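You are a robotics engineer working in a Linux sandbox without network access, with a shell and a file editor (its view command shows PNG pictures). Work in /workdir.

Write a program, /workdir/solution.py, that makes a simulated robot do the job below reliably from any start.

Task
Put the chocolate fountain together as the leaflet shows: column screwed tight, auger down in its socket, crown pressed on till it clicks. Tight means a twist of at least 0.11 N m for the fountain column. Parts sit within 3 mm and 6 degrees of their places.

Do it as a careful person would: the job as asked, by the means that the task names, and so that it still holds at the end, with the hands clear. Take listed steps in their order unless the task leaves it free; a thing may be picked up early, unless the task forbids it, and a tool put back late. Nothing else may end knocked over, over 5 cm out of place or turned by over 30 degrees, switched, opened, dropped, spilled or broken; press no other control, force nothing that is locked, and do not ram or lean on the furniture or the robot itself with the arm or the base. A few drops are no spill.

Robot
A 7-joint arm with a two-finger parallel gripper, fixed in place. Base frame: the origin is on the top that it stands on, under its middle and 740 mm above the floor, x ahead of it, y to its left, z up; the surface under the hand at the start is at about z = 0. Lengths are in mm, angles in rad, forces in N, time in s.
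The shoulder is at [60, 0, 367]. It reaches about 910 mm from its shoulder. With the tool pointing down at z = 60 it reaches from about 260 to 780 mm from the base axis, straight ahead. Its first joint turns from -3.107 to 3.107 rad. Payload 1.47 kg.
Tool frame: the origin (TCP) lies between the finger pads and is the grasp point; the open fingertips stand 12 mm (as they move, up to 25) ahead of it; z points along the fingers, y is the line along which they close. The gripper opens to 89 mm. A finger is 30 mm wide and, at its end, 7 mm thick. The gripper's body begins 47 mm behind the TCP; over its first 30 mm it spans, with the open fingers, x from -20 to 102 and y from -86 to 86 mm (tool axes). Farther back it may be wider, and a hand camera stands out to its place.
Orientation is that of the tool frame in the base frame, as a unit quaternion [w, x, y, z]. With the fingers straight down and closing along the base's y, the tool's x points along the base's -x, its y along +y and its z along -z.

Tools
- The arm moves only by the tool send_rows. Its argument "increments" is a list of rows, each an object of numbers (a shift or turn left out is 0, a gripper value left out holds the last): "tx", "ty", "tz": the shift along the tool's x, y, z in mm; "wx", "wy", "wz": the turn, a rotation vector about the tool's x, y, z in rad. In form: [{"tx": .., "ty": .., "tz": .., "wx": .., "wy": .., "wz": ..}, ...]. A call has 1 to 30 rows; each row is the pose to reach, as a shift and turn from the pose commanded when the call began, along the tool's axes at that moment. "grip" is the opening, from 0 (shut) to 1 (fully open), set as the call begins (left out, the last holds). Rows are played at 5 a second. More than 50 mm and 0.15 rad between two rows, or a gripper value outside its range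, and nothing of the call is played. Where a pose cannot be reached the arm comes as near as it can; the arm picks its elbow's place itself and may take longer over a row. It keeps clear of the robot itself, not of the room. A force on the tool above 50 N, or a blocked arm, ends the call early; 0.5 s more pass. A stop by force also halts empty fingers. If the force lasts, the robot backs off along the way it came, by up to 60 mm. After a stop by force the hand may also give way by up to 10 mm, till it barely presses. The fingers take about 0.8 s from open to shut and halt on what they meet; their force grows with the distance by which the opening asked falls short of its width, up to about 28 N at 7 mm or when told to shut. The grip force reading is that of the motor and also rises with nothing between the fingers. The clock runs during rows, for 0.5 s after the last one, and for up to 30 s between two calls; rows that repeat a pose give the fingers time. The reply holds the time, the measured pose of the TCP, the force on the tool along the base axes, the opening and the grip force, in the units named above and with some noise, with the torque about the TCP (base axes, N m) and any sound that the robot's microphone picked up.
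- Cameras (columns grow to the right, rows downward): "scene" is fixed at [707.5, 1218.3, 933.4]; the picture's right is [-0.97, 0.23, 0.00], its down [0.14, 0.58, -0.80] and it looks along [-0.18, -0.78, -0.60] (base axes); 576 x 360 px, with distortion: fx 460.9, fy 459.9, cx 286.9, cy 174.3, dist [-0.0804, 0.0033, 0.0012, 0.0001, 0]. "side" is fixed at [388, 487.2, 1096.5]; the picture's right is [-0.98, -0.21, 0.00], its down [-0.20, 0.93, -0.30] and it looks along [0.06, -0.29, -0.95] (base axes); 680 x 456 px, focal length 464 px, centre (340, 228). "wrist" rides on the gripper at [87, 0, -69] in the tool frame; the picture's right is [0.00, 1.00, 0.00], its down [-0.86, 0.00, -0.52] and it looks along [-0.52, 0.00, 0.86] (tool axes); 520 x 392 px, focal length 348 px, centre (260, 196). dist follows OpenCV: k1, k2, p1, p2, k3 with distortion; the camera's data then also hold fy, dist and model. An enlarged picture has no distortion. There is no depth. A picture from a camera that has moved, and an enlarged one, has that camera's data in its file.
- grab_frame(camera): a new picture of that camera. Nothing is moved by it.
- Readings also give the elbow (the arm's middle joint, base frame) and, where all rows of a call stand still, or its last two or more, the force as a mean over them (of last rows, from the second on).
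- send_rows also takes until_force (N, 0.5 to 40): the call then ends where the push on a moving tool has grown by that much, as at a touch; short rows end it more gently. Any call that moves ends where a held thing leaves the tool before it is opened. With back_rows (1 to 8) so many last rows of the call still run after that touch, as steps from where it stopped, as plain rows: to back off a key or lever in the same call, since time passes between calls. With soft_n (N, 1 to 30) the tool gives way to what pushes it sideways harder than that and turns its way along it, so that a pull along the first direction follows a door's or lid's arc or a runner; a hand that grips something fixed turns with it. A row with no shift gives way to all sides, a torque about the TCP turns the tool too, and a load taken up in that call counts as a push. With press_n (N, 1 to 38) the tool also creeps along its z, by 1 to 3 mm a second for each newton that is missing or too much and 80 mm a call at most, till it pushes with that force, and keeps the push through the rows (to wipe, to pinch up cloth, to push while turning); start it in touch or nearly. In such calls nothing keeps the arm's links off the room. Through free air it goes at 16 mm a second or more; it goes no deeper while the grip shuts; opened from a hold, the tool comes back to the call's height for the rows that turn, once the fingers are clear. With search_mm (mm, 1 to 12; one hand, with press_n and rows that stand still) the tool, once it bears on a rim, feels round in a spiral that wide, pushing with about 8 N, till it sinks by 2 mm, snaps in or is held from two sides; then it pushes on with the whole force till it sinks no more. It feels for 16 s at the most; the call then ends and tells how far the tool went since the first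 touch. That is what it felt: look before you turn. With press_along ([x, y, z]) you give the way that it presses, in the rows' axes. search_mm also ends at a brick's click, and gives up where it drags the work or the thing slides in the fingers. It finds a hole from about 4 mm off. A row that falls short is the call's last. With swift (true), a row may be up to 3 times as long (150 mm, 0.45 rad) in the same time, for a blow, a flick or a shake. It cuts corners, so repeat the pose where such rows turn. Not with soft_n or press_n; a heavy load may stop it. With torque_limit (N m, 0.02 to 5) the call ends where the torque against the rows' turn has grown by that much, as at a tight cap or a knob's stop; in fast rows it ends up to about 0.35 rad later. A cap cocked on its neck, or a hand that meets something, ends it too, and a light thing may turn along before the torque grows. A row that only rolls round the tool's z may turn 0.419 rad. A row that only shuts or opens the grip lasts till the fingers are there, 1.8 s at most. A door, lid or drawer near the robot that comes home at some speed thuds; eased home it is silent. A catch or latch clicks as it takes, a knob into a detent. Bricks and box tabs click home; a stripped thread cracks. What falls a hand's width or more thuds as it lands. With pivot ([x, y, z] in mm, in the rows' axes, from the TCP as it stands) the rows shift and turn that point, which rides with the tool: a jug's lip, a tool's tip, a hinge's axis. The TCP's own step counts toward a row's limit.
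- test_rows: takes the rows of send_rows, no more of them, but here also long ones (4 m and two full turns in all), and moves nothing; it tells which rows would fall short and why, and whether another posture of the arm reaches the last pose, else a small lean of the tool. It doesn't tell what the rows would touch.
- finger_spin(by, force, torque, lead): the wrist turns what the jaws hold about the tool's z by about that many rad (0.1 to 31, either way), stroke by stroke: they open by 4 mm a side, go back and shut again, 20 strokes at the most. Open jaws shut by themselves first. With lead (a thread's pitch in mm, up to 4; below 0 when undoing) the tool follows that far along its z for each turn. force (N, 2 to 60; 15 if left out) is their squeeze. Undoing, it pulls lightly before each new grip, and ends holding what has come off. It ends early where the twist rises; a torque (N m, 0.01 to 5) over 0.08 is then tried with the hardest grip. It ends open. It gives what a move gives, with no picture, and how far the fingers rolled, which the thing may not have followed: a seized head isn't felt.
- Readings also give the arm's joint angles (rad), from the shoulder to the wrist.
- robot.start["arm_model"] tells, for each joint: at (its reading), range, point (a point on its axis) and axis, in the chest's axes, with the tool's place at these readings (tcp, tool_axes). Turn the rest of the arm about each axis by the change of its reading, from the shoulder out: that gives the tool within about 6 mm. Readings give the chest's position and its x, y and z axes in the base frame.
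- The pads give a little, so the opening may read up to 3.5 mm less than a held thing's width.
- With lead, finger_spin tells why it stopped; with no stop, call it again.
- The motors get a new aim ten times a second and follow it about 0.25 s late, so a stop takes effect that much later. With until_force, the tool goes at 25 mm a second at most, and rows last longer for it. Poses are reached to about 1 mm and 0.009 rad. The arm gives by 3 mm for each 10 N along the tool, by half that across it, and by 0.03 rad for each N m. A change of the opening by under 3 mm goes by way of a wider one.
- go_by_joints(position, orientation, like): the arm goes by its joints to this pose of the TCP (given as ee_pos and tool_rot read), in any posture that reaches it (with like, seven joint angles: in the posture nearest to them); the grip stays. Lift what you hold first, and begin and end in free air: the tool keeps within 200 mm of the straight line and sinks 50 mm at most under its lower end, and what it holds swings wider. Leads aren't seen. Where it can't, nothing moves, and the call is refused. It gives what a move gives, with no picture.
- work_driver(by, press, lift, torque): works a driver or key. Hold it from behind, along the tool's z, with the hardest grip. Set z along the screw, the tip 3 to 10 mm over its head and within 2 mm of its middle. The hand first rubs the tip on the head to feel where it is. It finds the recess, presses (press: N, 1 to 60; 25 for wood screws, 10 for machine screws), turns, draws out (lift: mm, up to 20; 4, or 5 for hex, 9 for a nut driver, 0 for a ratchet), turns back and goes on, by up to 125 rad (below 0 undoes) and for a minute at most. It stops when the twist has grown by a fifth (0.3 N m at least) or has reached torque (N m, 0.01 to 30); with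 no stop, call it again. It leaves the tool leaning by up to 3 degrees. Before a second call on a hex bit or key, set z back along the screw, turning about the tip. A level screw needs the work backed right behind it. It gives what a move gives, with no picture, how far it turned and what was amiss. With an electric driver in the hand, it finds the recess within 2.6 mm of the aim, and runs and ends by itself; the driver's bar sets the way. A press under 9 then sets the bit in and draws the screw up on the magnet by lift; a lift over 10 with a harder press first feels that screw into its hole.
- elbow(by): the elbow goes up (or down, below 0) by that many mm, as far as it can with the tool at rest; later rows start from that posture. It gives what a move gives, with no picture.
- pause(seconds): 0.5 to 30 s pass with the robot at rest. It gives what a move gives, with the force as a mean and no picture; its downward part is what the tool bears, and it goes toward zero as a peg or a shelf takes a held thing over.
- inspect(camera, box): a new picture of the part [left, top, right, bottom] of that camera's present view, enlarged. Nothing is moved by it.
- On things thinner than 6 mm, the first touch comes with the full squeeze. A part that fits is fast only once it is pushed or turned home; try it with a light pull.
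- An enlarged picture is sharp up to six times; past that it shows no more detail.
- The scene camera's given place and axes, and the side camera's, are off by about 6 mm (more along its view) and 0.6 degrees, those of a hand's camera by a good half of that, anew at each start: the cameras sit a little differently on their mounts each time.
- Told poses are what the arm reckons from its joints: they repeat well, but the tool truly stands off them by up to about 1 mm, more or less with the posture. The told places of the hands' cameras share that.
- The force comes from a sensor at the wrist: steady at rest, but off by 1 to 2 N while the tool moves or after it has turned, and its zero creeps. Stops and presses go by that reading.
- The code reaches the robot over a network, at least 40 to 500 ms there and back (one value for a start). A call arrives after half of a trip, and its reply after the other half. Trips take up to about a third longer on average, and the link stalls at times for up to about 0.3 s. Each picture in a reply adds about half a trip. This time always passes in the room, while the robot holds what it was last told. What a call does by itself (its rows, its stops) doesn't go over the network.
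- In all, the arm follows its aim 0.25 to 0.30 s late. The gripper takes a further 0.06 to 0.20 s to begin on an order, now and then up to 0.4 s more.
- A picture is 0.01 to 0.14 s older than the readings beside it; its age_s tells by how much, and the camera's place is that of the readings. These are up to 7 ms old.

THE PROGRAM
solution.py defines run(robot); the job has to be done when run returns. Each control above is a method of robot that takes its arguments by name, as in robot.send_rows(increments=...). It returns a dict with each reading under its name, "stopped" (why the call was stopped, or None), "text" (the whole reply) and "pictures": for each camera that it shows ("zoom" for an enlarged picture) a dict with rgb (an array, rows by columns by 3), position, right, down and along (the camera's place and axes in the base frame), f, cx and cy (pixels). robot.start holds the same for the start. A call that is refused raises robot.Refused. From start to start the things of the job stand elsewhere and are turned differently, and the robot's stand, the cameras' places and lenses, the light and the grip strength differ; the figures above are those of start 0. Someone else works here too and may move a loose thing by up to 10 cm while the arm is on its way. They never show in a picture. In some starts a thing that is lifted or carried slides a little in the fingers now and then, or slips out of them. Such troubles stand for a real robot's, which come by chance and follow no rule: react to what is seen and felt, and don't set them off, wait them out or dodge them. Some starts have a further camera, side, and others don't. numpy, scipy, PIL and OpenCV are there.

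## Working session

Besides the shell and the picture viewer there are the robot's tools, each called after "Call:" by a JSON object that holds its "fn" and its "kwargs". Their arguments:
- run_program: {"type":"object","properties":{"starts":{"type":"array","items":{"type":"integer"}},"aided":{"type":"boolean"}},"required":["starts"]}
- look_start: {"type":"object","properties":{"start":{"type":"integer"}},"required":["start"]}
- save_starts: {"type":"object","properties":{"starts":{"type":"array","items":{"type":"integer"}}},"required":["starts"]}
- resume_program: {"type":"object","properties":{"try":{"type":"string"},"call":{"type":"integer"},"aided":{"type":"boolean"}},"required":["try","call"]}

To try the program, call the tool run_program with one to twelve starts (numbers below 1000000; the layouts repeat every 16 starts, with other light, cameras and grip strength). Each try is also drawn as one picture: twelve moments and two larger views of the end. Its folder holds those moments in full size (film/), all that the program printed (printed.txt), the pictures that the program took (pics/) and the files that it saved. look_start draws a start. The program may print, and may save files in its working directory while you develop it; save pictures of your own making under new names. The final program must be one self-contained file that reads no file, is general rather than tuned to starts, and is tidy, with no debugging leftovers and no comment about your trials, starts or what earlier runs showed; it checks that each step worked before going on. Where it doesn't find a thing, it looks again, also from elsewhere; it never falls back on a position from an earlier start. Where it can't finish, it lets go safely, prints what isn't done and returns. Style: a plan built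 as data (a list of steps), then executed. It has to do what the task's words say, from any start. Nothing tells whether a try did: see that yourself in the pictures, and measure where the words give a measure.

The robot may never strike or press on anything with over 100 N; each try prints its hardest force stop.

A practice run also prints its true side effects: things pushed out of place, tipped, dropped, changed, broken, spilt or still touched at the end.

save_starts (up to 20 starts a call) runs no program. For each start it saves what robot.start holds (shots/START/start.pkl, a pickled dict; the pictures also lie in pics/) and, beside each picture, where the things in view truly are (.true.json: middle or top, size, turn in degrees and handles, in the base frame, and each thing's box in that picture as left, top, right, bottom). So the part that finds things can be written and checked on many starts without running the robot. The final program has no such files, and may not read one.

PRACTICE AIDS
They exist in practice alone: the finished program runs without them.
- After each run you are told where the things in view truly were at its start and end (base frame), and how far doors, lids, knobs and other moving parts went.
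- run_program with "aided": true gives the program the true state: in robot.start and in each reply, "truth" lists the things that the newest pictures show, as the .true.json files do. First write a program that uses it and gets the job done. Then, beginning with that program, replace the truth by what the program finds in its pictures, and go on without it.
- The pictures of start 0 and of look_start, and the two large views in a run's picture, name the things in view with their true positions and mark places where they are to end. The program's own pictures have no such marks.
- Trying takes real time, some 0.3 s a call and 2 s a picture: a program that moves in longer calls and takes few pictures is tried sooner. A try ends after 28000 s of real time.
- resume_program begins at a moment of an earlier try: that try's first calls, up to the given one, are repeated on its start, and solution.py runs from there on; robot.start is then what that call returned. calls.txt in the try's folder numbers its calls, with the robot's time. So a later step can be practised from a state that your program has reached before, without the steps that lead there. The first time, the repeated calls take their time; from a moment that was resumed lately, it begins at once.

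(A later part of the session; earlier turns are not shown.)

```bash
cd /workdir && cat src/40_eyes.py src/25_search.py
```

```text
# ---------------------------------------------------------------- looking with the hand camera

SURE, CERTAIN = 0.34, 0.43
SWEEP_SPOTS = [(-280, -130, 0), (-280, 110, 0), (0, 200, 0), (280, 150, 0), (280, -130, 0), (0, -170, 0)]
CALIBRATION_LOOKS = [(380, 32, 0), (220, 32, 2), (220, 58, 2.6), (220, 4, 0), (220, 32, -2), (240, 58, -1.2)]


def surroundings(shape, T, margin):
    return (part_balls(shape, T)[:, None, :3] + margin * np.r_[np.eye(3), -np.eye(3)]).reshape(-1, 3)


class Eyes:
    """Takes pictures, and keeps the room's record of where the parts are."""

    def __init__(self, arm):
        self.arm, self.mount = arm, CAMERA_MOUNT
        self.lens = View.of(arm.robot.start['pictures']['wrist'])

    @property
    def room(self):
        return self.arm.room

    def snap(self, points=None):
        """A picture of the hand camera at rest, enlarged so far as it still holds the given points."""
        self.arm.call('pause', seconds=0.5)
        tcp, gap = self.arm.tcp, self.arm.gap
        if points is None:
            picture = self.arm.call('grab_frame', camera='wrist')['pictures']['wrist']
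        else:
            self.lens.camera = tcp @ self.mount
            pixels = self.lens.project(points)
            middle = np.clip(pixels, 30, self.lens.size - 30).mean(0)
            low = np.maximum(np.minimum(pixels.min(0), middle - 30), 0)
            high = np.minimum(np.maximum(pixels.max(0), middle + 30), self.lens.size)
            picture = self.arm.call('inspect', camera='wrist', box=[int(v) for v in (*low, *high)])['pictures']['zoom']
        view = View.of(picture)
        view.camera = tcp @ self.mount
        tip = tip_reach(gap)
        for side in (1, -1):
            for half_width, inner, outer, front, back in ((17, -0.7, 7.5, -1, 42), (10, 5, 13, 7, 42),
                                                          (15, 0, 32, 40, 62)):
                view.cover(carry(tcp, corners((-half_width, half_width), side * (gap / 2 + np.array([inner, outer])),
                                              (tip - front, tip - back))))
        return view

    def face(self, point, distance, slant=30.0, bearing=None, target=None):
        """Brings the camera to look at the point from about that distance, slant (degrees) and bearing.

        With target, a part's name, nothing else should stand in the line of sight.
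        """
        poses, costs = [], []
        for far, tip, azimuth in product((1, 1.3, 1.7, 2.2), (4, 18, 32, 46, 58), around(12)):
            back = np.cos(np.radians(tip)) * Z + np.sin(np.radians(tip)) * heading(azimuth)
            eye = point + far * distance * back
            cost = 1.5 * (far - 1) + abs(tip - slant) / 25
            if bearing is not None:
                cost += 1.5 * (1 - np.cos(azimuth - bearing))
            if target:
                probes = point + min(SHAPES[target].reach, 50) * np.array([heading(a) for a in around(6)])
                sight_lines = np.linspace(probes, eye, 60)[4:]
                cost += 6 * np.mean(self.room.distance(sight_lines, (target,), ground=False).min(0) < 4)
            camera = frame(eye, -back, heading(azimuth + np.pi / 2))
            for roll in around(6):
                poses.append([camera @ pose(turn=roll * Z) @ pose(turn=-0.08 * X) @ inv(self.mount)])
                costs.append(cost + 1.5 * max(0.0, poses[-1][0][2, 2] + 0.8))
        hand = np.r_[self.arm.hand_balls(), finger_balls(FULL_GAP), palm_balls(FULL_GAP)]
        self.arm.travel(self.arm.routes(poses, hand, 28, np.array(costs)))
        if not self.arm.held and self.arm.gap < FULL_GAP - 2:
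            self.arm.set_gap(FULL_GAP)

    def sweep(self, slant=0):
        """Pictures of the whole bench."""
        views = []
        for spot in carry(self.room.board, SWEEP_SPOTS):
            with suppress(NoWay):
                self.face(spot, 480, slant)
                views.append(self.snap())
        if not views:
            raise Trouble('the arm cannot look over the bench')
        return views

    def survey(self):
        """Maps the bench and the things on it, and measures how the camera sits on the hand."""
        fixed = [View.of(self.arm.call('grab_frame', camera=camera)['pictures'][camera])
                 for camera in ('scene', 'side') if camera in self.arm.robot.start['pictures']]
        board = next((T for T in (find_board([view]) for view in fixed) if T is not None), None)
        if board is None:
            raise Trouble('the work board is not in sight')
        room = self.arm.room = Room(board)
        views = self.sweep()
        self.map_bench(views)
        room.unknown_below = SHAPES['auger'].height + BOARD_TOP
        self.find('base', views)
        self.calibrate(views)
        self.map_bench(views)
        room.parts['auger'] = room.parts['holder'] = room.board @ pose(HOLDER_ON_BOARD)
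        for name in ('large tier', 'medium tier', 'small tier', 'crown', 'guide', 'column'):
            sights = search(views, name, (0, 4) if name == 'column' else (0,), room.spots(SEARCH_CELL), room)
            if name == 'column' and not any(sight.score > 0.4 for sight in sights):
                sights += search(views, name, PARTS[name].fallen, room.spots(SEARCH_CELL), room)
            if sights:
                room.parts[name] = best_of(sights).pose
        room.unknown_below = 0.0

    def map_bench(self, views):
        board = find_board(views)
        if board is None:
            raise Trouble('the hand camera does not show the work board')
        halved = [view.reduced(2) for view in views]
        self.room.board = refine(halved, SHAPES['board'], board, blur=10, slack=ON_THE_BENCH).pose
        self.room.leaflet = find_leaflet(views, self.room.board)

    def calibrate(self, sweep):
        """Finds the camera's mount from looks at the base and at the fingers, and corrects the sweep by it."""
        shape, T = SHAPES['base'], self.room.parts['base']
        views, fits = [], []
        for distance, slant, bearing in CALIBRATION_LOOKS:
            self.face(on_axis(T, 75), distance, slant, bearing_of(T[:3, 3]) + bearing)
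            view = self.snap(carry(T, corners((-105, 105), (-105, 105), (60, 100))))
            sight = match(view, shape, attitudes(shape, T, (0, 3)), 15)
            if sight.score > SURE:
                views.append(view)
                fits.append(sight.pose)
        if len(views) < len(CALIBRATION_LOOKS) - 1:
            raise Trouble('the base went out of sight')
        mount, T, off = calibrate(views, fits, shape, self.mount)
        if off > 1.2:
            raise Trouble(f'the looks at the base disagree by {off:.1f} mm')
        blurred = View(np.mean([view.rgb for view in sweep], 0), mount, self.lens.f, self.lens.centre)
        fingers = refine([blurred], fingers_shape(FULL_GAP), pose(), blur=4, slack=(5, 5, 5, 1e-4, 1e-4, 1e-4)).pose
        for view in sweep:
            view.camera = view.camera @ inv(self.mount) @ mount
        self.mount = inv(fingers) @ mount
        for view in sweep + views:
            view.camera = view.camera @ inv(mount) @ self.mount
        T = refine(views, shape, T, blur=2.5).pose
        self.room.parts['base'] = frame(T[:3, 3], T[:3, 2], self.room.board[:3, 0])

    def read_name_plate(self):
        """Tells by its name plate how the base, and with it the auger's six-sided socket, is turned."""
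        base, best = self.room.parts['base'], 0.0
        bearing = bearing_of(-base[:3, 1])
        for _ in range(5):
            self.face(on_axis(base, 50), 280, 90, bearing)
            score, T = find_name_plate(self.snap(surroundings(SHAPES['base'], base, 0)), self.room)
            bearing = bearing_of(-T[:3, 1]) if score > 0.15 else bearing + 2.2
            if score > max(best, 0.15):
                self.room.parts['base'], best = T, score
            if best > 0.7:
                break

    def read_flight_end(self):
        """Tells by the upper end of its flight how the auger is turned. Looks closely till two looks agree."""
        shape, T = SHAPES['auger'], self.room.parts['auger']
        guesses, turns = [T @ pose(turn=spin * Z) for spin in np.linspace(-0.6, 0.6, 9)], [T[:3, 0]]
        for side in (-1.6, -2.3, -0.9, 1.2):
            self.face(on_axis(T, 170), 230, 40, bearing_of(T[:3, :3] @ heading(side)))
            view = self.snap(carry(T, corners((-16, 16), (-16, 16), (130, 205))))
            turn = match(view, shape, guesses, 3, keep=9, slack=(3, 3, 1, 0.01, 0.01, 0.5)).pose[:3, 0]
            if any(degrees_between(turn, earlier) < 4 for earlier in turns):
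                self.room.parts['auger'] = frame(T[:3, 3], T[:3, 2], turn)
                return
            turns.append(turn)

    def spot(self, name, T, tilts, span, resting_tilts=()):
        """Looks for the part near the pose T, from where the camera is. It cannot have sunk into the bench.

        It may be tipped from T by one of the tilts, or rest on the bench there at one of the resting tilts.
        """
        shape = self.room.shapes[name]
        view, middle = self.snap(surroundings(shape, T, span + 4)), shape.middle(T)
        at_rest = [resting(shape, guess, self.room.ground(middle))
                   for guess in attitudes(shape, pose(middle - shape.height / 2 * Z), resting_tilts)]
        score, T = best_of(match(view, shape, guesses, span, self.room.others(name), keep=6,
                                 slack=(30, 30, 1, 0.5, 0.5, 0.5))
                           for guesses in (attitudes(shape, T, tilts), at_rest) if guesses)
        floor = self.room.ground(part_balls(shape, T)[:, :3]).min()
        sunk, to_eye = max(0.0, resting(shape, T, floor)[2, 3] - T[2, 3] - 0.5), view.eye - shape.middle(T)
        return Sight(score, shifted(T, sunk * to_eye / max(to_eye[2], norm(to_eye) / 2)))

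    def confirm(self, name, T):
        """Goes to look at the pose T. If the part is there, notes just how it stands."""
        shape = self.room.shapes[name]
        try:
            self.face(shape.middle(T), 380, 45 if shape.height > 100 and T[2, 2] > 0.5 else 30, target=name)
        except NoWay:
            return False
        sight = self.spot(name, T, PARTS[name].tilts, 20, (0, *PARTS[name].fallen) if shape.height < 50 else ())
        if sight.score > CERTAIN:
            self.room.parts[name] = sight.pose
        return sight.score > CERTAIN

    def looks_round(self, last, earlier):
        """Pictures and spots to search in them: near the last known pose first, then all over the bench."""
        spots = self.room.spots(SEARCH_CELL)
        if last is not None:
            with suppress(NoWay):
                self.face(last[:3, 3], 430, 15)
                yield [self.snap()], spots[norm(spots[:, :2] - last[:2, 3], axis=1) < 220]
        if earlier:
            yield earlier, spots
        for slant in (0, 35):
            yield self.sweep(slant), spots

    def find(self, name, earlier=()):
        """Makes sure of where the part is, and searches for it if it is not where it was."""
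        room, last = self.room, self.room.parts.get(name)
        if last is not None and self.confirm(name, last):
            return
        room.parts.pop(name, None)
        known_below = room.unknown_below
        room.unknown_below = max(known_below, room.shapes[name].height + BOARD_TOP)
        try:
            for views, spots in self.looks_round(last, earlier):
                for tilts in filter(None, (PARTS[name].tilts[:2], PARTS[name].fallen)):
                    sights = search(views, name, tilts, spots, room)
                    if any(self.confirm(name, sight.pose) for sight in sights[:3] if sight.score > 0.17):
                        return
        finally:
            room.unknown_below = known_below
            if last is not None:
                room.parts.setdefault(name, last)
        raise Trouble(f'the {name} is nowhere to be seen')

    def check_hand(self):
        """Measures how the held part sits between the fingers.

        It may be as it was, have sunk, or have swung too; the simplest of these that fits the picture counts.
        """
        arm, shape = self.arm, SHAPES[self.arm.held]
        view = self.snap(np.r_[surroundings(shape, arm.part, 10), surroundings(shape, shifted(arm.part, -20 * Z), 5)])
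        pads = frame(on_axis(arm.tcp, tip_reach(arm.gap) - 6), arm.tcp[:3, 1], -Z)
        view.camera, T = inv(pads) @ view.camera, inv(pads) @ arm.part
        others = [(other, inv(pads) @ place) for other, place in self.room.others()]
        unmoved = refine([view], shape, T, others, slack=(0.05, 0.05, 1, 0.02, 0.02, 2e-3))
        shifts = corners(range(0, 41, 5), range(-25, 26, 5) if unmoved.score < 0.5 else [0], [0])
        guesses = [pose(shift, angle * Z) @ T for shift in shifts for angle in np.arange(-8, 9) * 4 / shape.reach]
        pad = carry(arm.tcp, corners((-12, 0, 12), [arm.gap / 2], tip_reach(arm.gap) - np.arange(0, 31, 6)))
        guesses = [T] + [guess for guess in guesses if shape.distance(pads @ guess, pad).min() < 3]
        swung = match(view, shape, guesses, 4, others, level=False, keep=10, slack=(20, 20, 1, 0.02, 0.02, 0.4))
        sunk = refine([view], shape, swung.pose, others, slack=(20, 0.02, 1, 0.02, 0.02, 1e-3), expected=T)
        score, T = best_of([Sight(unmoved.score + 0.08, unmoved.pose), Sight(sunk.score + 0.05, sunk.pose), swung])
        if arm.held == 'guide':
            rolled = [match(view, shape, attitudes(shape, guess, (0,), 3), 3, others, level=False,
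                            slack=(2, 3, 1, 0.3, 0.04, 0.04)) for guess in (T, unmoved.pose)]
            score, T = best_of([Sight(score, T), *rolled])
        if score > SURE:
            arm.in_hand = inv(arm.tcp) @ pads @ T
        return score > SURE

    def check_fountain(self):
        """Sees, past the held part, that the fountain is still there, and just where."""
        arm, shape, T = self.arm, self.room.shapes['base'], self.room.parts['base']
        view = self.snap(surroundings(shape, T, 3))
        others = [(SHAPES[arm.held], arm.part), *self.room.others('base')]
        sight = refine([view], shape, T, others, slack=(0.3, 0.3, 0.05, 1e-4, 1e-4, 1e-4))
        if sight.score > 0.25:
            self.room.parts['base'] = sight.pose
        return sight.score > 0.12 or Trace(view, shape, T, 1, others).weights.sum() < 100

    def side_look(self, name, rise, bearing):
        """A close picture of the part that far above its seat, with the camera's pose in the fountain's frame."""
        room, shape, fountain = self.room, SHAPES[name], self.room.shapes['base']
        self.face(on_axis(room.seat(name), rise + shape.height - 15), 250, 58, bearing)
        view = self.snap(surroundings(fountain, room.parts['base'], 5))
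        sight = match(view, fountain, [room.parts['base']], 8, [(shape, room.seat(name) @ pose(rise * Z))],
                      slack=(3, 3, 0.2, 2e-3, 2e-3, 2e-3))
        if sight.score < SURE:
            self.find('base')
            room.parts[name] = room.seat(name) @ pose(rise * Z)
            raise Trouble('the fountain was not where it had stood')
        room.parts['base'] = sight.pose
        T = room.seat(name) @ pose(rise * Z)
        showing = carry(T, view.outline(shape, T, 3, [(fountain, sight.pose)])[0])
        view = self.snap((showing[:, None] + corners((-10, 10), (-10, 10), (-10 - rise, 25))).reshape(-1, 3))
        view.camera = inv(sight.pose) @ view.camera
        return view

    def measure(self, name):
        """Looks from two sides at how the part sits on the fountain. Tells whether it is there at all."""
        room, shape = self.room, SHAPES[name]
        rise = max(0.0, local(room.seat(name), room.parts[name][:3, 3])[2])
        views = [self.side_look(name, rise, None)]
        views.append(self.side_look(name, rise, bearing_of(room.parts['base'][:3, :3] @ -views[0].eye)))
        others, slack = [(room.shapes['base'], pose())], (1, 1, 20, 0.05, 0.05, 0.5)
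        guesses = [T for up in np.arange(0, rise + 26, 5)
                   for T in attitudes(shape, pose((PARTS[name].seat + up) * Z), (0,))]
        fits = [match(view, shape, guesses, 4, others, level=False, slack=slack).pose for view in views]
        sight = best_of(refine(views, shape, T, others, blur=2.5, slack=slack) for T in fits)
        if sight.score > SURE:
            room.parts[name] = room.parts['base'] @ sight.pose
        return sight.score > SURE


# ---------------------------------------------------------------- searching whole pictures

SEARCH_CELL = 80
ON_THE_BENCH = (30, 30, 0.1, 1e-3, 1e-3, 0.05)


def find_board(views):
    """The red board's rough pose, with its y axis pointing away from the robot, or None."""
    cell = 10.0
    xs, ys = np.arange(-400, 1400, cell), np.arange(-1100, 1100, cell)
    grid = np.dstack([*np.meshgrid(xs, ys), np.full((len(ys), len(xs)), BOARD_TOP)])
    red = np.zeros(grid.shape[:2], np.float32)
    for view in views:
        redness = np.log(cv2.blur(view.rgb, (3, 3)) + 8.0).astype(np.float32) @ np.float32([1, -2, 1])
        mask = np.clip((redness - np.median(redness) - 0.3) / 0.25, 0, 1)
        red = np.maximum(red, cv2.remap(mask, view.project(grid).astype(np.float32), None, cv2.INTER_LINEAR))
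    offsets = np.dstack(np.meshgrid(*[np.arange(-45, 46) * cell] * 2))
    best = Sight(0.3, None)
    for angle in np.radians(np.arange(0, 180, 1.5)):
        beyond = (np.abs(offsets @ pose(turn=angle * Z)[:2, :2]) - BOARD_HALF).max(2)
        inside = np.clip(0.5 - beyond / cell, 0, 1)
        border = np.clip(5.5 - beyond / cell, 0, 1) - inside
        kernel = inside / inside.sum() - 0.5 * border / border.sum()
        _, score, _, (column, row) = cv2.minMaxLoc(cv2.filter2D(red, -1, kernel, borderType=cv2.BORDER_CONSTANT))
        if score > best.score:
            best = Sight(score, pose((xs[column], ys[row], 0), angle * Z))
    if best.pose is not None and local(best.pose, np.zeros(3))[1] > 0:
        return best.pose @ pose(turn=np.pi * Z)
    return best.pose


def find_leaflet(views, board):
    """The pose of the leaflet that stands behind the board, or None."""
    shape, best = SHAPES['leaflet'], Sight(0.0, None)
    for x in range(-420, 421, 60):
        T = board @ pose((x, 180, 0))
        view = max(views, key=lambda view: view.shows(view.project(carry(T, shape.fins))).sum())
        guesses = [T @ pose(turn=angle * Z) for angle in np.radians(np.arange(-6, 7))]
        T = match(view, shape, guesses, 45, keep=2, slack=ON_THE_BENCH, blur=3).pose
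        T = refine(views, shape, T, slack=ON_THE_BENCH, blur=3).pose
        traces = [Trace(view, shape, T, 3) for view in views]
        beyond_chance = sum(trace.support(T) - 0.22 * trace.weights.sum() for trace in traces)
        if beyond_chance > best.score:
            best = Sight(beyond_chance, T)
    return best.pose


def find_name_plate(view, room):
    """The base's pose, turned to suit its dark name plate. The score is the share of the plate that shows."""
    base, width = room.parts['base'], 61
    belt = carry(base, [[(79.2 - 0.19 * h) * heading(angle) + h * Z for angle in around(360)]
                        for h in range(20, 33, 2)])
    seen = view.shows(view.project(belt)).all(0)
    for shape, T in room.others():
        seen &= ~shape.hides(local(T, belt[-1]), local(T, view.eye))
    seen &= (unit(belt[0] - base[:3, 3]) * unit((view.eye - belt[0]) * [1, 1, 0])).sum(1) > 0.2
    if not seen.any():
        return Sight(0.0, base)
    grey = np.log(cv2.blur(view.rgb.mean(2), (3, 3)) + 10)
    light = cv2.remap(grey, view.project(belt).astype(np.float32), None, cv2.INTER_LINEAR).mean(0)
    bare = grey_closing(np.where(seen, light, light[seen].max()), width + 10, mode='wrap')
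    dark = seen * np.clip((bare - light - 0.55) / 0.25, -1, 1)
    scores = sum(np.roll(dark, step - width // 2) for step in range(width)) / width
    return Sight(scores.max(), base @ pose(turn=np.radians(scores.argmax() + 90) * Z))


def attitudes(shape, T, tilts, fineness=1.0):
    """The pose T with the shape's axis tipped every way by these degrees; a lying rod also end for end."""
    step = 7.0 / fineness / shape.reach
    spins = around(int(shape.spin_period * shape.radius * fineness / 7) + 1) * shape.spin_period / (2 * np.pi)
    if abs(T[2, 2]) < 0.2 and shape.height > 100:
        tilts = [*tilts, *(180 - tilt for tilt in tilts)]
    return [turned(T @ pose(turn=spin * Z), tilt * T[:3, :3] @ heading(way), shape.middle(T))
            for tilt in np.radians(tilts) for way in around(int(2 * np.pi * np.sin(tilt) / step) + 1)
            for spin in spins]


def resting(shape, T, floor):
    """The pose T, raised or lowered till the shape touches that height."""
    r, h = shape.hull.T
    return shifted(T, (floor - np.min(T[2, 3] + h * T[2, 2] - r * norm(T[:2, 2]))) * Z)


def unexplained(view, factor, room, name, top):
    """A reduced view that shows the bench up to that height, less the known things but the named one."""
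    view = view.reduced(factor)
    view.tint, before = 1.5, view.free
    view.free = np.ones_like(before)
    bench = carry(room.board, corners(*np.linspace(20 - TABLE_HALF, TABLE_HALF - 20, 12).T, (0, top)))
    view.cover(bench[local(view.camera, bench)[:, 2] > 50])
    view.free = before * (1 - view.free)
    for shape, T in room.others(name):
        view.cover(part_balls(shape, T)[:, :3])
    view.cover(corners(*np.transpose(STAND)))
    if room.leaflet is not None:
        view.cover(carry(room.leaflet, SHAPES['leaflet'].fins.reshape(-1, 3)))
    for edge in SHAPES['board'].fins:
        view.cover(carry(room.board, (edge[:, None] + corners((-4, 4), (-4, 4), (-BOARD_TOP, 0))).reshape(-1, 3)))
    return view


def search(views, name, tilts, spots, room):
    """Where around the spots the part may rest at one of the tilts, the likeliest places first."""
    shape, found = room.shapes[name], []
    rough = SHAPES['lying auger'] if name == 'auger' and min(tilts) else shape
    turns = attitudes(rough, pose(), tilts, 0.7 if rough is shape else 1.5)
    top = 2 * shape.middle(resting(shape, turns[0], 0))[2]
    fine, coarse = ([unexplained(view, factor, room, name, top * (top > 60)) for view in views]
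                    for factor in (1, 1 + (shape.reach > 80 and rough is shape)))
    for spot in spots:
        probes = spot + corners(*[(-SEARCH_CELL, 0, SEARCH_CELL)] * 2, (0, top))
        shown = [view.shows(view.project(probes)).mean() - degrees_between(view.eye - spot, Z) / 200 for view in views]
        for index in [i for i in np.argsort(shown)[-2:] if shown[i] > max(max(shown) - 0.25, 0)]:
            view = coarse[index]
            for T in turns:
                T = resting(shape, shifted(T, spot), room.ground(spot))
                middle = shape.middle(T)
                span = int(0.65 * SEARCH_CELL / view.pixel_size(middle)) + 1
                _, score, _, at = cv2.minMaxLoc(view.slide(rough, T, span))
                T = shifted(T, view.at_height(view.project(middle) + at - span, middle[2]) - middle)
                found.append((score, T, index))
    found.sort(key=lambda item: -item[0])
    places, sights, apart = [], [], max(15, shape.reach / 2.5)
    for _, T, index in found:
        middle = shape.middle(T)
        if len(sights) < 12 and all(norm(middle - place) > apart for place in places) and not room.taken(middle, name):
            places.append(middle)
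            slack = (30, 30, 2, 0.2, 0.2, 0.5)
            T = match(fine[index], shape, attitudes(shape, T, PARTS[name].tilts), apart, keep=2, slack=slack).pose
            score, T = refine(fine, shape, T, blur=3, slack=slack)
            shown = sum(view.shows(view.outline(shape, T, 5)[1]).mean() for view in fine)
            sights.append(Sight(score * min(shown, 1) ** 0.5, T))
    return sorted(sights, key=lambda sight: -sight.score)
```

```bash
cd /workdir && cat src/10_shapes.py src/20_vision.py
```

```text
# ---------------------------------------------------------------- the parts' shapes

class Shape:
    """One or more bodies of revolution about z.

    profiles: corners (radius, height, weight) of each section, counterclockwise. The weight tells
    how clearly the corner shows as a ring; a side between two corners of no weight has no outline.
    fins: outlines, counterclockwise, of flat pieces that stand out from the body.
    envelope: a section that holds the fins too.
    """

    def __init__(self, *profiles, fins=(), fin_thickness=0.0, spin_period=0.0, envelope=None):
        self.profiles = [np.array(profile, float) for profile in profiles]
        first, second = (np.concatenate([np.roll(p, -ahead, axis=0) for p in self.profiles]) for ahead in (0, 1))
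        self.rings, self.outlined = first[first[:, 2] > 0], first[:, 2] + second[:, 2] > 0
        self.start, self.end = first[:, :2], second[:, :2]
        self.normal = unit((self.end - self.start)[:, ::-1] * [1, -1])
        self.fins, self.fin_thickness = np.array(fins, float).reshape(-1, 2, 3), fin_thickness
        self.spin_period = spin_period
        sections = [p[:, :2] for p in self.profiles] if envelope is None else [np.array(envelope, float)]
        outer = np.concatenate(sections)
        hull = cv2.convexHull(np.float32(np.r_[outer, outer * [-1, 1]]))[:, 0]
        self.hull = np.array(sorted(hull[hull[:, 0] >= 0].tolist(), key=lambda corner: corner[1]))
        self.radius, self.height = outer.max(axis=0)
        self.reach = np.hypot(self.radius, self.height / 2)
        air = np.ones((int(self.height) + 241, int(self.radius) + 121), np.uint8)
        for section in sections:
            cv2.fillPoly(air, [np.round(section + [0, 120]).astype(np.int32)], 0)
        self.field = cv2.distanceTransform(air, cv2.DIST_L2, cv2.DIST_MASK_PRECISE)

    def middle(self, T):
        return on_axis(T, self.height / 2)

    def distance(self, T, points):
        """How far the points are from the body at pose T, up to about 120 mm."""
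        p = local(T, points)
        rows = np.clip(p[..., 2] + 120.5, 0, self.field.shape[0] - 1).astype(int)
        columns = np.minimum(np.hypot(p[..., 0], p[..., 1]) + 0.5, self.field.shape[1] - 1).astype(int)
        return self.field[rows, columns]

    def hides(self, points, eye):
        """Which points the body hides from the eye, all in the body's own frame."""
        d = unit(eye - points)
        nr, nh = self.normal.T
        a, b, e = ((m[:, :2] * n[:, :2]).sum(1)[:, None] for m, n in ((d, d), (points, d), (points, points)))
        u = (self.normal * self.start).sum(1) - nh * points[:, 2:]
        v = nh * d[:, 2:]
        disc = nr ** 2 * (b * b - a * e) + 2 * b * u * v + a * u * u + e * v * v
        root = np.abs(nr) * np.sqrt(np.maximum(disc, 0))
        low, high = np.minimum(self.start, self.end) - 0.01, np.maximum(self.start, self.end) + 0.01
        far = norm(eye - points, axis=1)[:, None]
        hidden = np.zeros(len(points), bool)
        for sign in (1, -1):
            t = (sign * root - nr ** 2 * b - u * v) / (nr ** 2 * a - v * v + 1e-12)
            r, h = np.sqrt(np.abs(a * t * t + 2 * b * t + e)), points[:, 2:] + t * d[:, 2:]
            hidden |= ((disc >= 0) & (t > 0.4) & (t < far) & (r > low[:, 0]) & (r < high[:, 0])
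                       & (h > low[:, 1]) & (h < high[:, 1])).any(1)
        return hidden

    def edges(self, eye, step):
        """Points, tangents and weights of the edges that the eye sees, in the body's frame."""
        points, tangents, weights = [], [], []
        for r, h, weight in self.rings:
            angle = around(max(8, int(2 * np.pi * r / step)))
            c, s = np.cos(angle), np.sin(angle)
            points.append(np.stack([r * c, r * s, h + 0 * c], 1))
            tangents.append(np.stack([-s, c, 0 * c], 1))
            weights.append(weight + 0 * c)
        to_eye = eye - self.fins[:, 0]
        upper_edge = np.sign(np.cross(self.fins[:, 1] - self.fins[:, 0], to_eye)[:, 2] * to_eye[:, 2])
        lines = list(self.fins + upper_edge[:, None, None] * self.fin_thickness / 2 * Z)
        away, bearing = np.hypot(eye[0], eye[1]) + 1e-9, np.arctan2(eye[1], eye[0])
        for r0, h0, r1, h1, nr, nh in np.c_[self.start, self.end, self.normal][self.outlined]:
            cosine = (r0 - nh * (eye[2] - h0) / nr) / away if nr > 0.1 else 2
            if abs(cosine) < 1 and h1 - h0 > 2:
                for side in (1, -1):
                    out = heading(bearing + side * np.arccos(cosine))
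                    lines.append((r0 * out + h0 * Z, r1 * out + h1 * Z))
        a, b = np.reshape(lines, (-1, 2, 3)).transpose(1, 0, 2)
        lengths = norm(b - a, axis=1)
        run = np.arange(step / 2, lengths.sum(), step)
        line = np.searchsorted(np.cumsum(lengths), run)
        tangents.append(unit(b - a)[line])
        points.append(b[line] - (np.cumsum(lengths)[line] - run)[:, None] * tangents[-1])
        weights.append(np.ones(len(run)))
        points, tangents, weights = map(np.concatenate, (points, tangents, weights))
        seen = ~self.hides(points, eye)
        return points[seen], tangents[seen], weights[seen]


def tier_shape(rim, knee, bore, height):
    neck = height - 13
    return Shape([(rim, 0, 1), (*knee, 0), (bore + 4.1, neck, 0.6), (bore + 4.1, height - 0.7, 0.3),
                  (bore + 3.3, height, 0.8), (bore, height, 1), (bore, neck - 1.4, 0.7), (bore + 1.5, neck - 3, 0),
                  (knee[0] - 1, knee[1] - 2.5, 0), (rim - 3, 0, 0.5)])


def spokes(inner, outer, half_width, height):
    outline = [(inner, -half_width, height), (outer, -half_width, height),
               (outer, half_width, height), (inner, half_width, height)]
    return [carry(pose(turn=angle * Z), line) for angle in around(6) for line in zip(outline, outline[1:])]


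def flight(radius, top, pitch, turns, end_weight):
    """The rim of the auger's flight, and its upper end, which tells how the auger is turned."""
    points = [radius * heading(2 * np.pi * t) + (top + pitch * t) * Z for t in np.linspace(-turns, 0, 163)]
    return list(zip(points, points[1:])) + end_weight * [(points[-1] - 0.5 * X, (6, 0, top + 0.5))]


def drawing(lines, radius, height):
    """The shape of a thing that is known by straight lines alone."""
    return Shape([(0, 0, 0), (1, 0, 0), (0, 1, 0)], fins=lines, spin_period=2 * np.pi,
                 envelope=[(0, 0), (radius, 0), (0, height)])


def board_shape():
    rim = [(*BOARD_HALF * side, BOARD_TOP) for side in np.array([(1, 1), (-1, 1), (-1, -1), (1, -1), (1, 1)])]
    return drawing(list(zip(rim, rim[1:])), 250, BOARD_TOP)


def leaflet_shape():
    up = unit(np.array([0, LEAFLET_LEAN, LEAFLET_HEIGHT]))
    lines = [(x * X + 7 * up, x * X + 272 * up) for x in (-201, -121, -40, 40, 121, 201)]
    lines += [(x * X, x * X + 305 * up) for x in (-LEAFLET_HALF_WIDTH, LEAFLET_HALF_WIDTH)]
    lines += [(-201 * X + s * up, 201 * X + s * up) for s in (0, 140, 272, 305)]
    return drawing(lines, 120, LEAFLET_HEIGHT)


BOARD_HALF, BOARD_TOP = np.array([350, 140]), 10.0
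HOLDER_ON_BOARD = (-165, 75, BOARD_TOP)
TABLE_HALF = np.array([600, 400])
LEAFLET_HALF_WIDTH, LEAFLET_PROP, LEAFLET_LEAN, LEAFLET_DEPTH, LEAFLET_HEIGHT = 210, 140, 150, 195, 265

SHAPES = {
    'board': board_shape(),
    'leaflet': leaflet_shape(),
    'base': Shape([(0, 3.5, 0), (78, 3.5, 0.5), (68, 56, 0), (64, 60, 0), (98, 93.5, 0.1), (98, 96, 1), (90.9, 96, 1),
                   (62, 66, 1), (17.9, 66, 1), (17.9, 76.5, 1), (16.4, 78, 1), (6.45, 78, 1), (6.45, 60, 0),
                   (0, 60, 0)]),
    'column': Shape([(25, 0, 0.7), (25, 62, 0.8), (22, 62, 0.6), (22, 94, 0.8), (19, 94, 0.6), (19, 126, 0.8),
                     (16, 126, 0.6), (16, 165, 1.5), (13.4, 165, 0.5), (12.4, 164, 1.5), (12.4, 14, 0),
                     (18.4, 14, 0), (18.4, 1, 1), (19.4, 0, 1)]),
    'auger': Shape([(0, 0, 0), (5, 0, 0.3), (5, 18, 0), (11.4, 18, 1), (11.4, 26, 1), (9, 26, 0), (9, 160, 0),
                    (4.5, 160, 0), (4.5, 167.5, 0), (6.25, 169.5, 1), (6.25, 196.5, 3), (4, 200, 2), (0, 200, 0)],
                   fins=flight(11.4, 166.5, 20, 6.75, 8), fin_thickness=-0.4, spin_period=2 * np.pi,
                   envelope=[(0, 0), (5, 0), (5, 18), (11.4, 18), (11.4, 166), (6, 169), (6, 200), (0, 200)]),
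    'lying auger': Shape([(0, 0, 0), (4.5, 0, 0.1), (4.5, 200, 0.1), (0, 200, 0)],
                         fins=flight(11.4, 166.5, 20, 6.75, 0)),
    'holder': Shape([(23.5, 0, 0.7), (23.5, 28, 1), (21.5, 30, 0), (12.5, 30, 0.5), (12.5, 0, 0)]),
    'large tier': tier_shape(64, (49, 14), 22.4, 35),
    'medium tier': tier_shape(52, (40, 11.5), 19.4, 31),
    'small tier': tier_shape(41, (31, 10), 16.4, 28),
    'crown': Shape([(20.5, 0, 0.5), (20.5, 14, 0), (27, 19, 0.5), (27, 30, 1), (24, 30, 1), (24, 20, 0.8),
                    (12.4, 15.5, 1), (12.4, 12, 0.4), (16.2, 12, 0), (16.2, 1, 0.5), (17.2, 0, 0.5)]),
    'guide': Shape([(11.1, 0, 0.3), (11.1, 7, 0), (12.3, 7, 0), (12.3, 28.4, 0.7), (10.5, 31, 0), (0.75, 31, 0.5),
                    (0.75, 26, 0), (6.6, 26, 0), (6.6, 0, 0.5)],
                   fins=spokes(12.4, 27.7, 2.8, 9), fin_thickness=2.1, spin_period=np.pi / 3,
                   envelope=[(0, 0), (11, 0), (11, 7), (28, 7), (28, 11), (12.3, 11), (12.3, 30), (0, 31)]),
}


# ---------------------------------------------------------------- how the parts are held and where they go

# A grip: the tool's pose in the part's frame, the part's width there, how far the fingers open
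# for it, and how awkward it is. It may be turned about the part's axis at will.
Grip = namedtuple('Grip', 'tool width opening cost')

# A part: the height of its seat on the base; how far above the seat it enters its close fit, and how far
# above it it comes to rest by its own weight; by how many degrees it may stand askew, at what tilts it lies
# when fallen, and from what tilts it rights itself; and its grips.
Part = namedtuple('Part', 'seat entry proud tilts fallen rights grips')

CAMERA_MOUNT = frame((86.7, 0, -69.4), (-0.517, 0, 0.856), Y)


def tip_reach(gap):
    """How far the fingertips stand ahead of the TCP at this opening."""
    return np.sqrt(55 ** 2 - (gap / 2 - 9) ** 2) - 30


def across(*rows):
    """Grips across the part, with the camera on either side.

    A row: the tool's lean from the part's axis (degrees), how far beside the axis and at what height
    of the part the pads' leading corner lies, the width, and the cost.
    """
    grips = []
    for lean, beside, height, width, cost in rows:
        for side in (1, -1) if lean else (1,):
            corner = pose((-side * beside, 0, height), (np.pi - side * np.radians(lean)) * Y)
            grips.append(Grip(corner @ pose((-15 * side, 0, -tip_reach(width))), width, width + 18, cost))
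    return grips


def on_flats(grips):
    """The auger's grips, turned onto the flats of its head. Those where the camera looks along it are awkward."""
    return [Grip(pose(turn=np.pi / 12 * Z) @ tool, width, opening, cost + 2 * (abs((tool @ CAMERA_MOUNT)[0, 3]) < 70))
            for tool, width, opening, cost in grips]


def pinches(name):
    """Grips on the thin rim of a tier."""
    (rim, _), (r, h) = SHAPES[name].start[:2]
    slope = unit(np.array([r - rim, 0, h]))
    return [Grip(frame((rim - 1.5) * X + (0.26 * rim - tip_reach(7)) * slope, slope, side * Y), 7.5, 14, 3)
            for side in (1, -1)]


PARTS = {
    'base': Part(0, 0, 0, (0, 5), (), (), []),
    'column': Part(66, 12, 5.7, (0, 4), (94,), (0,), across(
        (0, 15, 131, 32, 0), (20, 11, 130, 32, 0.4), (45, 6, 98, 38, 1), (55, 5, 66, 44, 0.9), (70, -2, 66, 44, 1),
        (85, -9, 66, 44, 1.3), (120, -13, 30, 50, 2), (140, -13, 30, 50, 2.5), (90, -6, 30, 50, 3),
        (140, -13, 15, 50, 3.5))),
    'auger': Part(60, 153, 0, (0, 3), (90,), (), on_flats(across(
        (0, 15, 173.5, 12, 0), (20, 10, 173, 12, 0.3), (40, 5, 174, 12, 1.2), (60, 6, 175, 12, 2),
        (80, -1, 175, 12, 2.5), (90, -7, 18, 23, 3), (90, -7, 75, 23, 3), (90, -7, 130, 23, 3)))),
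    'large tier': Part(108.3, 33, 0, (0, 8, 17, 27, 38), (180,), (0, 35, 62), across(
        (45, 1, 23.5, 53, 0), (38, 2, 23.5, 53, 0.5), (55, 0, 23.5, 53, 0.7), (0, 15, 24, 53, 1)
    ) + pinches('large tier')),
    'medium tier': Part(144.2, 33, 0, (0, 9, 18, 28, 39), (180,), (0, 35, 62), across(
        (30, 5, 19.5, 47, 0), (42, 2, 19.5, 47, 0.2), (55, 0, 19.5, 47, 0.9), (0, 15, 20, 47, 1)
    ) + pinches('medium tier')),
    'small tier': Part(179.2, 40, 0, (0, 11, 23, 36), (180,), (0, 35, 60), across(
        (0, 15, 17.5, 41, 0), (20, 8, 16.5, 41, 0.3), (40, 2, 16.5, 41, 0.8)
    ) + pinches('small tier')),
    'crown': Part(219, 12, 1, (0, 14, 28, 42), (72, 180), (0, 35), across(
        (0, 15, 4, 54, 0), (0, 15, 10, 54, 0.8), (20, 8, 10, 54, 1), (40, 2, 10, 54, 1.3), (60, 0, 10, 54, 1.8),
        (85, -6, 9, 54, 2), (110, -10, -14.5, 41, 2.5), (120, -14, -12.5, 41, 2.5))),
    'guide': Part(242, 18, 0, (0, 13, 26, 40), (122, 180), (0, 35, 55), across(
        (0, 15, 14, 25, 0), (20, 8, 13, 25, 0.3), (40, 2, 13, 25, 0.8), (55, 0, 13, 25, 1.5), (75, -2, 13, 25, 2),
        (80, -2, -4, 54, 2.5), (95, -8, -5, 54, 2.5), (120, -13, -2, 54, 3), (150, -19, 7, 54, 3))),
}


def assembled(names):
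    """The shape of the base with these parts in their seats."""
    return Shape(*[SHAPES[name].profiles[0] + (0, PARTS[name].seat, 0) for name in names])


# ---------------------------------------------------------------- seeing

Sight = namedtuple('Sight', 'score pose')


def best_of(sights):
    return max(sights, key=lambda sight: sight.score)


class View:
    """A picture, the pose of its camera, and what is known to stand in the way."""

    def __init__(self, rgb, camera, f, centre):
        self.rgb, self.camera, self.f, self.centre = rgb, camera, f, np.array(centre, float)
        self.size = np.array(rgb.shape[1::-1])
        self.free = np.ones(rgb.shape[:2], np.uint8)
        self.tint = 0.0
        self._gradient = self._responses = None

    @classmethod
    def of(cls, picture):
        camera = np.eye(4)
        camera[:3] = np.c_[picture['right'], picture['down'], picture['along'], picture['position']]
        rgb, f, centre = np.asarray(picture['rgb']), picture['f'], (picture['cx'] - 0.5, picture['cy'] - 0.5)
        if np.any(picture.get('dist', 0)):
            lens, ideal = (np.array([[f, 0, centre[0]], [0, fy, centre[1]], [0, 0, 1]])
                           for fy in (picture.get('fy', f), f))
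            rgb = cv2.undistort(rgb, lens, np.array(picture['dist'], float), None, ideal)
        return cls(rgb, camera, f, centre)

    @property
    def eye(self):
        return self.camera[:3, 3]

    def project(self, points):
        p = local(self.camera, points)
        return self.centre + self.f * p[..., :2] / np.maximum(p[..., 2:], 1.0)

    def ray(self, pixels):
        xy = (np.asarray(pixels, float) - self.centre) / self.f
        return xy @ self.camera[:3, :2].T + self.camera[:3, 2]

    def at_height(self, pixels, z):
        ray = self.ray(pixels)
        return self.eye + ray * (z - self.eye[2]) / np.minimum(ray[..., 2:], -1e-3)

    def pixel_size(self, point):
        return max(local(self.camera, point)[2], 20.0) / self.f

    def cover(self, points):
        """Marks the convex body with these corners as standing before the camera."""
        cv2.fillConvexPoly(self.free, cv2.convexHull(np.clip(self.project(points), -3e4, 3e4).astype(np.int32)), 0)

    def shows(self, pixels):
        inside = np.all((pixels > 2) & (pixels < self.size - 3), axis=-1)
        index = np.clip(pixels + 0.5, 0, self.size - 1).astype(int)
        return inside & (self.free[index[..., 1], index[..., 0]] > 0)

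    def reduced(self, factor):
        """The same view with pixels a whole number of times as large."""
        factor = max(1, int(round(factor)))
        w, h = self.size // factor
        small = View(cv2.resize(self.rgb[:h * factor, :w * factor], (w, h), interpolation=cv2.INTER_AREA),
                     self.camera, self.f / factor, (self.centre + 0.5) / factor - 0.5)
        small.free = self.free[:h * factor:factor, :w * factor:factor].copy()
        return small

    def gradient(self):
        """The colours' slopes along columns and rows, in units of a faint edge."""
        if self._gradient is None:
            image = cv2.GaussianBlur(np.log(self.rgb.astype(np.float32) + 25), (0, 0), 0.9)
            image += self.tint * (image - image.mean(2, keepdims=True))
            gx, gy = cv2.Sobel(image, cv2.CV_32F, 1, 0) / 8, cv2.Sobel(image, cv2.CV_32F, 0, 1) / 8
            faint = 0.008 + 3 * float(np.percentile(norm(gx[::3, ::3], axis=2), 30))
            self._gradient = gx / faint, gy / faint
        return self._gradient

    def responses(self):
        """For eight directions of an edge, how clearly one runs through each pixel."""
        if self._responses is None:
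            gx, gy = self.gradient()
            xx, xy, yy = (gx * gx).sum(2), (gx * gy).sum(2), (gy * gy).sum(2)
            across = np.array([np.sqrt(np.abs(np.sin(a) ** 2 * xx - np.sin(2 * a) * xy + np.cos(a) ** 2 * yy))
                               for a in around(8) / 2], np.float32)
            clear = np.maximum(across - 1.5 * np.roll(across, 4, axis=0), 0)
            clear /= clear + 1 + 0.5 * cv2.dilate(across.max(0), np.ones((5, 5), np.uint8))
            self._responses = 2.5 * np.array([c - cv2.GaussianBlur(c, (0, 0), 5) for c in clear]) * self.free
        return self._responses

    def outline(self, shape, T, step, others=()):
        """The shape's visible edge points, their pixels, directions in the picture, and weights."""
        points, tangents, weights = shape.edges(local(T, self.eye), step)
        world = carry(T, points)
        seen = np.ones(len(points), bool)
        sight_line = unit(shape.middle(T) - self.eye)
        for other, place in others:
            if norm(np.cross(other.middle(place) - self.eye, sight_line)) < other.reach + shape.reach:
                seen &= ~other.hides(local(place, world), local(place, self.eye))
        pixels = self.project(world)
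        along = unit(self.project(carry(T, points + 0.1 * tangents)) - pixels)
        return points[seen], pixels[seen], along[seen], weights[seen]

    def slide(self, shape, T, span, others=()):
        """How well the outline matches at each shift of up to span pixels."""
        step = max(3 * self.pixel_size(shape.middle(T)), shape.reach / 14)
        _, pixels, along, weights = self.outline(shape, T, step, others)
        total = weights.sum() + 8
        near = np.all((pixels > -span) & (pixels < self.size - 1 + span), axis=1)
        if not near.any():
            return np.zeros((2 * span + 1,) * 2, np.float32)
        index = np.round(pixels[near]).astype(int)
        low, high = index.min(0) - span, index.max(0) + span + 1
        before, after = np.maximum(-low, 0), np.maximum(high - self.size, 0)
        patch = np.pad(self.responses()[:, max(low[1], 0):high[1], max(low[0], 0):high[0]],
                       ((0, 0), (before[1], after[1]), (before[0], after[0])))
        direction = np.round(np.arctan2(along[near, 1], along[near, 0]) * 8 / np.pi).astype(int) % 8
        index -= low + span
        windows = sliding_window_view(patch, (2 * span + 1,) * 2, axis=(1, 2))[direction, index[:, 1], index[:, 0]]
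        return np.einsum('n,nij->ij', (weights[near] / total).astype(np.float32), windows)

    def edges_near(self, pixels, normals, span):
        """Offsets and strengths of the four clearest edges along each normal."""
        offsets = np.arange(-span - 1, span + 2)
        grid = (pixels[:, None] + offsets[:, None] * normals[:, None]).astype(np.float32)
        gx, gy = (cv2.remap(g, grid, None, cv2.INTER_CUBIC) for g in self.gradient())
        nx, ny = normals[:, None, :1], normals[:, None, 1:]
        across, lengthwise = norm(gx * nx + gy * ny, axis=2), norm(gx * ny - gy * nx, axis=2)
        left, mid, right = across[:, :-2], across[:, 1:-1], across[:, 2:]
        clear = np.maximum(mid - 2 * lengthwise[:, 1:-1] - 0.3, 0) * ((mid >= left) & (mid > right))
        exact = offsets[1:-1] + np.clip(0.5 * (right - left) / (2 * mid - left - right + 1e-9), -0.5, 0.5)
        best = np.argsort(-clear, axis=1)[:, :4]
        clear = np.take_along_axis(clear, best, 1)
        return np.take_along_axis(exact, best, 1), clear / (clear + 0.6)


class Trace:
    """The edges of one view that lie near a shape's outline."""

    def __init__(self, view, shape, T, span_mm, others=()):
        self.view, self.scale = view, view.pixel_size(shape.middle(T))
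        step = max(2 * self.scale, shape.reach / 50)
        points, pixels, along, weights = view.outline(shape, T, step, others)
        shown = view.shows(pixels)
        self.points, self.pixels, self.weights = points[shown], pixels[shown], weights[shown]
        self.normals = along[shown, ::-1] * [1, -1]
        self.offsets = self.strengths = np.zeros((0, 4))
        if shown.any():
            self.offsets, self.strengths = view.edges_near(self.pixels, self.normals, int(span_mm / self.scale) + 2)

    def misses(self, world, blur):
        """For each point, how many pixels off its edge lies and how surely it has one."""
        moved = ((self.view.project(world) - self.pixels) * self.normals).sum(1)
        miss = self.offsets - moved[:, None]
        pull = self.strengths * np.exp(-0.5 * (miss / max(blur / self.scale, 0.7)) ** 2)
        total = pull.sum(1)
        return (pull * miss).sum(1) / (total + 1e-9), self.weights * total / (total + 0.25), pull.max(1, initial=0)

    def support(self, T):
        return self.weights @ self.misses(carry(T, self.points), 0.3)[2]


def refine(views, shape, T, others=(), blur=1.5, slack=(30, 30, 30, 0.5, 0.5, 0.5), expected=None):
    """Draws the pose T onto the pictures' edges.

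    slack: how far the shape's middle may shift from the expected pose, and the shape turn,
    along the base axes. The score is the share of the outline that the pictures bear out.
    """
    expected = T if expected is None else expected
    stiffness = np.diag(1 / np.square(slack))
    traces = []
    for blur in [b for b in (blur, blur / 2, blur / 4) if b > 0.3] + [0.2]:
        traces = [Trace(view, shape, T, 2.5 * blur, others) for view in views]
        for _ in range(5):
            middle = shape.middle(T)
            A = stiffness.copy()
            b = stiffness @ np.r_[shape.middle(expected) - middle, turn_of(expected @ inv(T))]
            if not shape.spin_period:
                A[3:, 3:] += 1e8 * np.outer(T[:3, 2], T[:3, 2])
            for trace in traces:
                world = carry(T, trace.points)
                miss, weight, _ = trace.misses(world, blur)
                p = local(trace.view.camera, world)
                slope = np.c_[trace.normals, -(trace.normals * p[:, :2]).sum(1) / p[:, 2]] * trace.view.f / p[:, 2:]
                slope = slope @ trace.view.camera[:3, :3].T
                J = np.c_[slope, np.cross(world - middle, slope)]
                weight = weight * 40 / (trace.weights.sum() + 40) / max(blur / trace.scale, 0.5) ** 2
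                A += J.T @ (J * weight[:, None])
                b += J.T @ (weight * miss)
            change = np.linalg.solve(A, b)
            T = shifted(turned(T, change[3:], middle), change[:3])
    return Sight(sum(t.support(T) for t in traces) / (sum(t.weights.sum() for t in traces) + 15), T)


def match(view, shape, guesses, span_mm, others=(), level=True, keep=4, **how):
    """The best fit that begins at one of the guessed poses, shifted by up to span_mm.

    level: the shift keeps the height, if the camera looks down steeply enough; else the distance from the camera.
    """
    level = level and degrees_between(view.eye - shape.middle(guesses[0]), Z) < 68
    scale = view.pixel_size(shape.middle(guesses[0]))
    coarse = view.reduced(np.clip(shape.reach / 55, 0.6, 1.3) / scale)
    span = int(span_mm / coarse.pixel_size(shape.middle(guesses[0]))) + 1
    found = []
    for T in guesses:
        _, score, _, at = cv2.minMaxLoc(coarse.slide(shape, T, span, others))
        middle = shape.middle(T)
        pixel = coarse.project(middle) + at - span
        spot = (coarse.at_height(pixel, middle[2]) if level
                else coarse.eye + coarse.ray(pixel) * local(coarse.camera, middle)[2])
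        found.append(Sight(score, shifted(T, spot - middle)))
    found.sort(key=lambda sight: -sight.score)
    return best_of(refine([view], shape, T, others, **how) for _, T in found[:keep])


def calibrate(views, fits, shape, mount):
    """The camera's mount and the shape's pose that agree with its fits in all the views.

    Also gives by how many mm the worst view is still off.
    """
    tools, edges = [view.camera @ inv(mount) for view in views], []
    for view, T in zip(views, fits):
        trace = Trace(view, shape, T, 0.5)
        edges.append((trace, *trace.misses(carry(T, trace.points), 0.2)[:2]))

    def misses(x):
        camera, T = mount @ pose(x[:3], x[3:6]), fits[0] @ pose(x[6:9], (*x[9:], 0))
        for tool, (trace, miss, weight) in zip(tools, edges):
            trace.view.camera = tool @ camera
            moved = ((trace.view.project(carry(T, trace.points)) - trace.pixels) * trace.normals).sum(1)
            yield (moved - miss) * trace.scale * np.sqrt(weight / weight.sum())

    x = least_squares(lambda x: np.concatenate([*misses(x), x[:3] / 30, x[3:6] / 0.05]), np.zeros(11),
                      x_scale=[1] * 3 + [0.004] * 3 + [1] * 3 + [0.01] * 2).x
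    return mount @ pose(x[:3], x[3:6]), fits[0] @ pose(x[6:9], (*x[9:], 0)), max(map(norm, misses(x)))
```

```bash
cd /workdir && ls runs/038_start50008 && tail -40 runs/038_start50008/log.txt && tail -30 runs/038_start50008/calls.txt | cut -c1-250
```

```text
calls.txt
d
film
film.png
log.txt
pics
printed.txt
snaps.pkl
solution.py
 308.3 Traceback (most recent call last):
  File "solution.py", line 1638, in put_on
    self.thread(name)
    ~~~~~~~~~~~^^^^^^
  File "solution.py", line 1618, in thread
    self.aim()
    ~~~~~~~~^^
  File "solution.py", line 1582, in aim
    self.check_hold()
    ~~~~~~~~~~~~~~~^^
  File "solution.py", line 1559, in check_hold
    self.note_loss()
    ~~~~~~~~~~~~~~^^
  File "solution.py", line 1552, in note_loss
    raise Trouble(f'the {name} slipped out of the fingers')
<run_path>.Trouble: the auger slipped out of the fingers

During handling of the above exception, another exception occurred:

Traceback (most recent call last):
  File "solution.py", line 1900, in carried_out
    try: return _co(job,step)
                ~~~^^^^^^^^^^
  File "solution.py", line 1829, in carried_out
    step.action(job, *step.arguments)
    ~~~~~~~~~~~^^^^^^^^^^^^^^^^^^^^^^
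  File "solution.py", line 1734, in place
    self.put_on(name)
    ~~~~~~~~~~~^^^^^^
  File "solution.py", line 1641, in put_on
    up = (self.hover(name) - self.above_seat()) * self.room.parts['base'][:3, 2]
                             ~~~~~~~~~~~~~~~^^
  File "solution.py", line 1566, in above_seat
    return local(self.room.seat(self.arm.held), self.arm.part[:3, 3])[2]
                 ~~~~~~~~~~~~~~^^^^^^^^^^^^^^^
  File "solution.py", line 774, in seat
    return self.parts['base'] @ pose(PARTS[name].seat * Z)
                                     ~~~~~^^^^^^
KeyError: None

133 265.9 s inspect
134 271.4 s go_by_joints
135 272.5 s pause
136 272.6 s inspect
137 275.9 s go_by_joints
138 277.0 s pause
139 277.1 s inspect
140 279.2 s send_rows
141 280.1 s send_rows
142 280.9 s send_rows
143 281.8 s send_rows
144 285.2 s send_rows
145 286.3 s pause
146 286.4 s inspect
147 287.6 s send_rows
148 288.4 s send_rows
149 289.2 s send_rows
150 291.1 s send_rows
151 293.7 s send_rows
152 294.8 s pause
153 294.9 s inspect
154 296.8 s send_rows
155 298.6 s go_by_joints
156 301.5 s send_rows
157 302.9 s go_by_joints
158 304.1 s pause
159 304.1 s inspect
160 305.4 s pause
161 305.4 s inspect
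162 308.3 s send_rows
```

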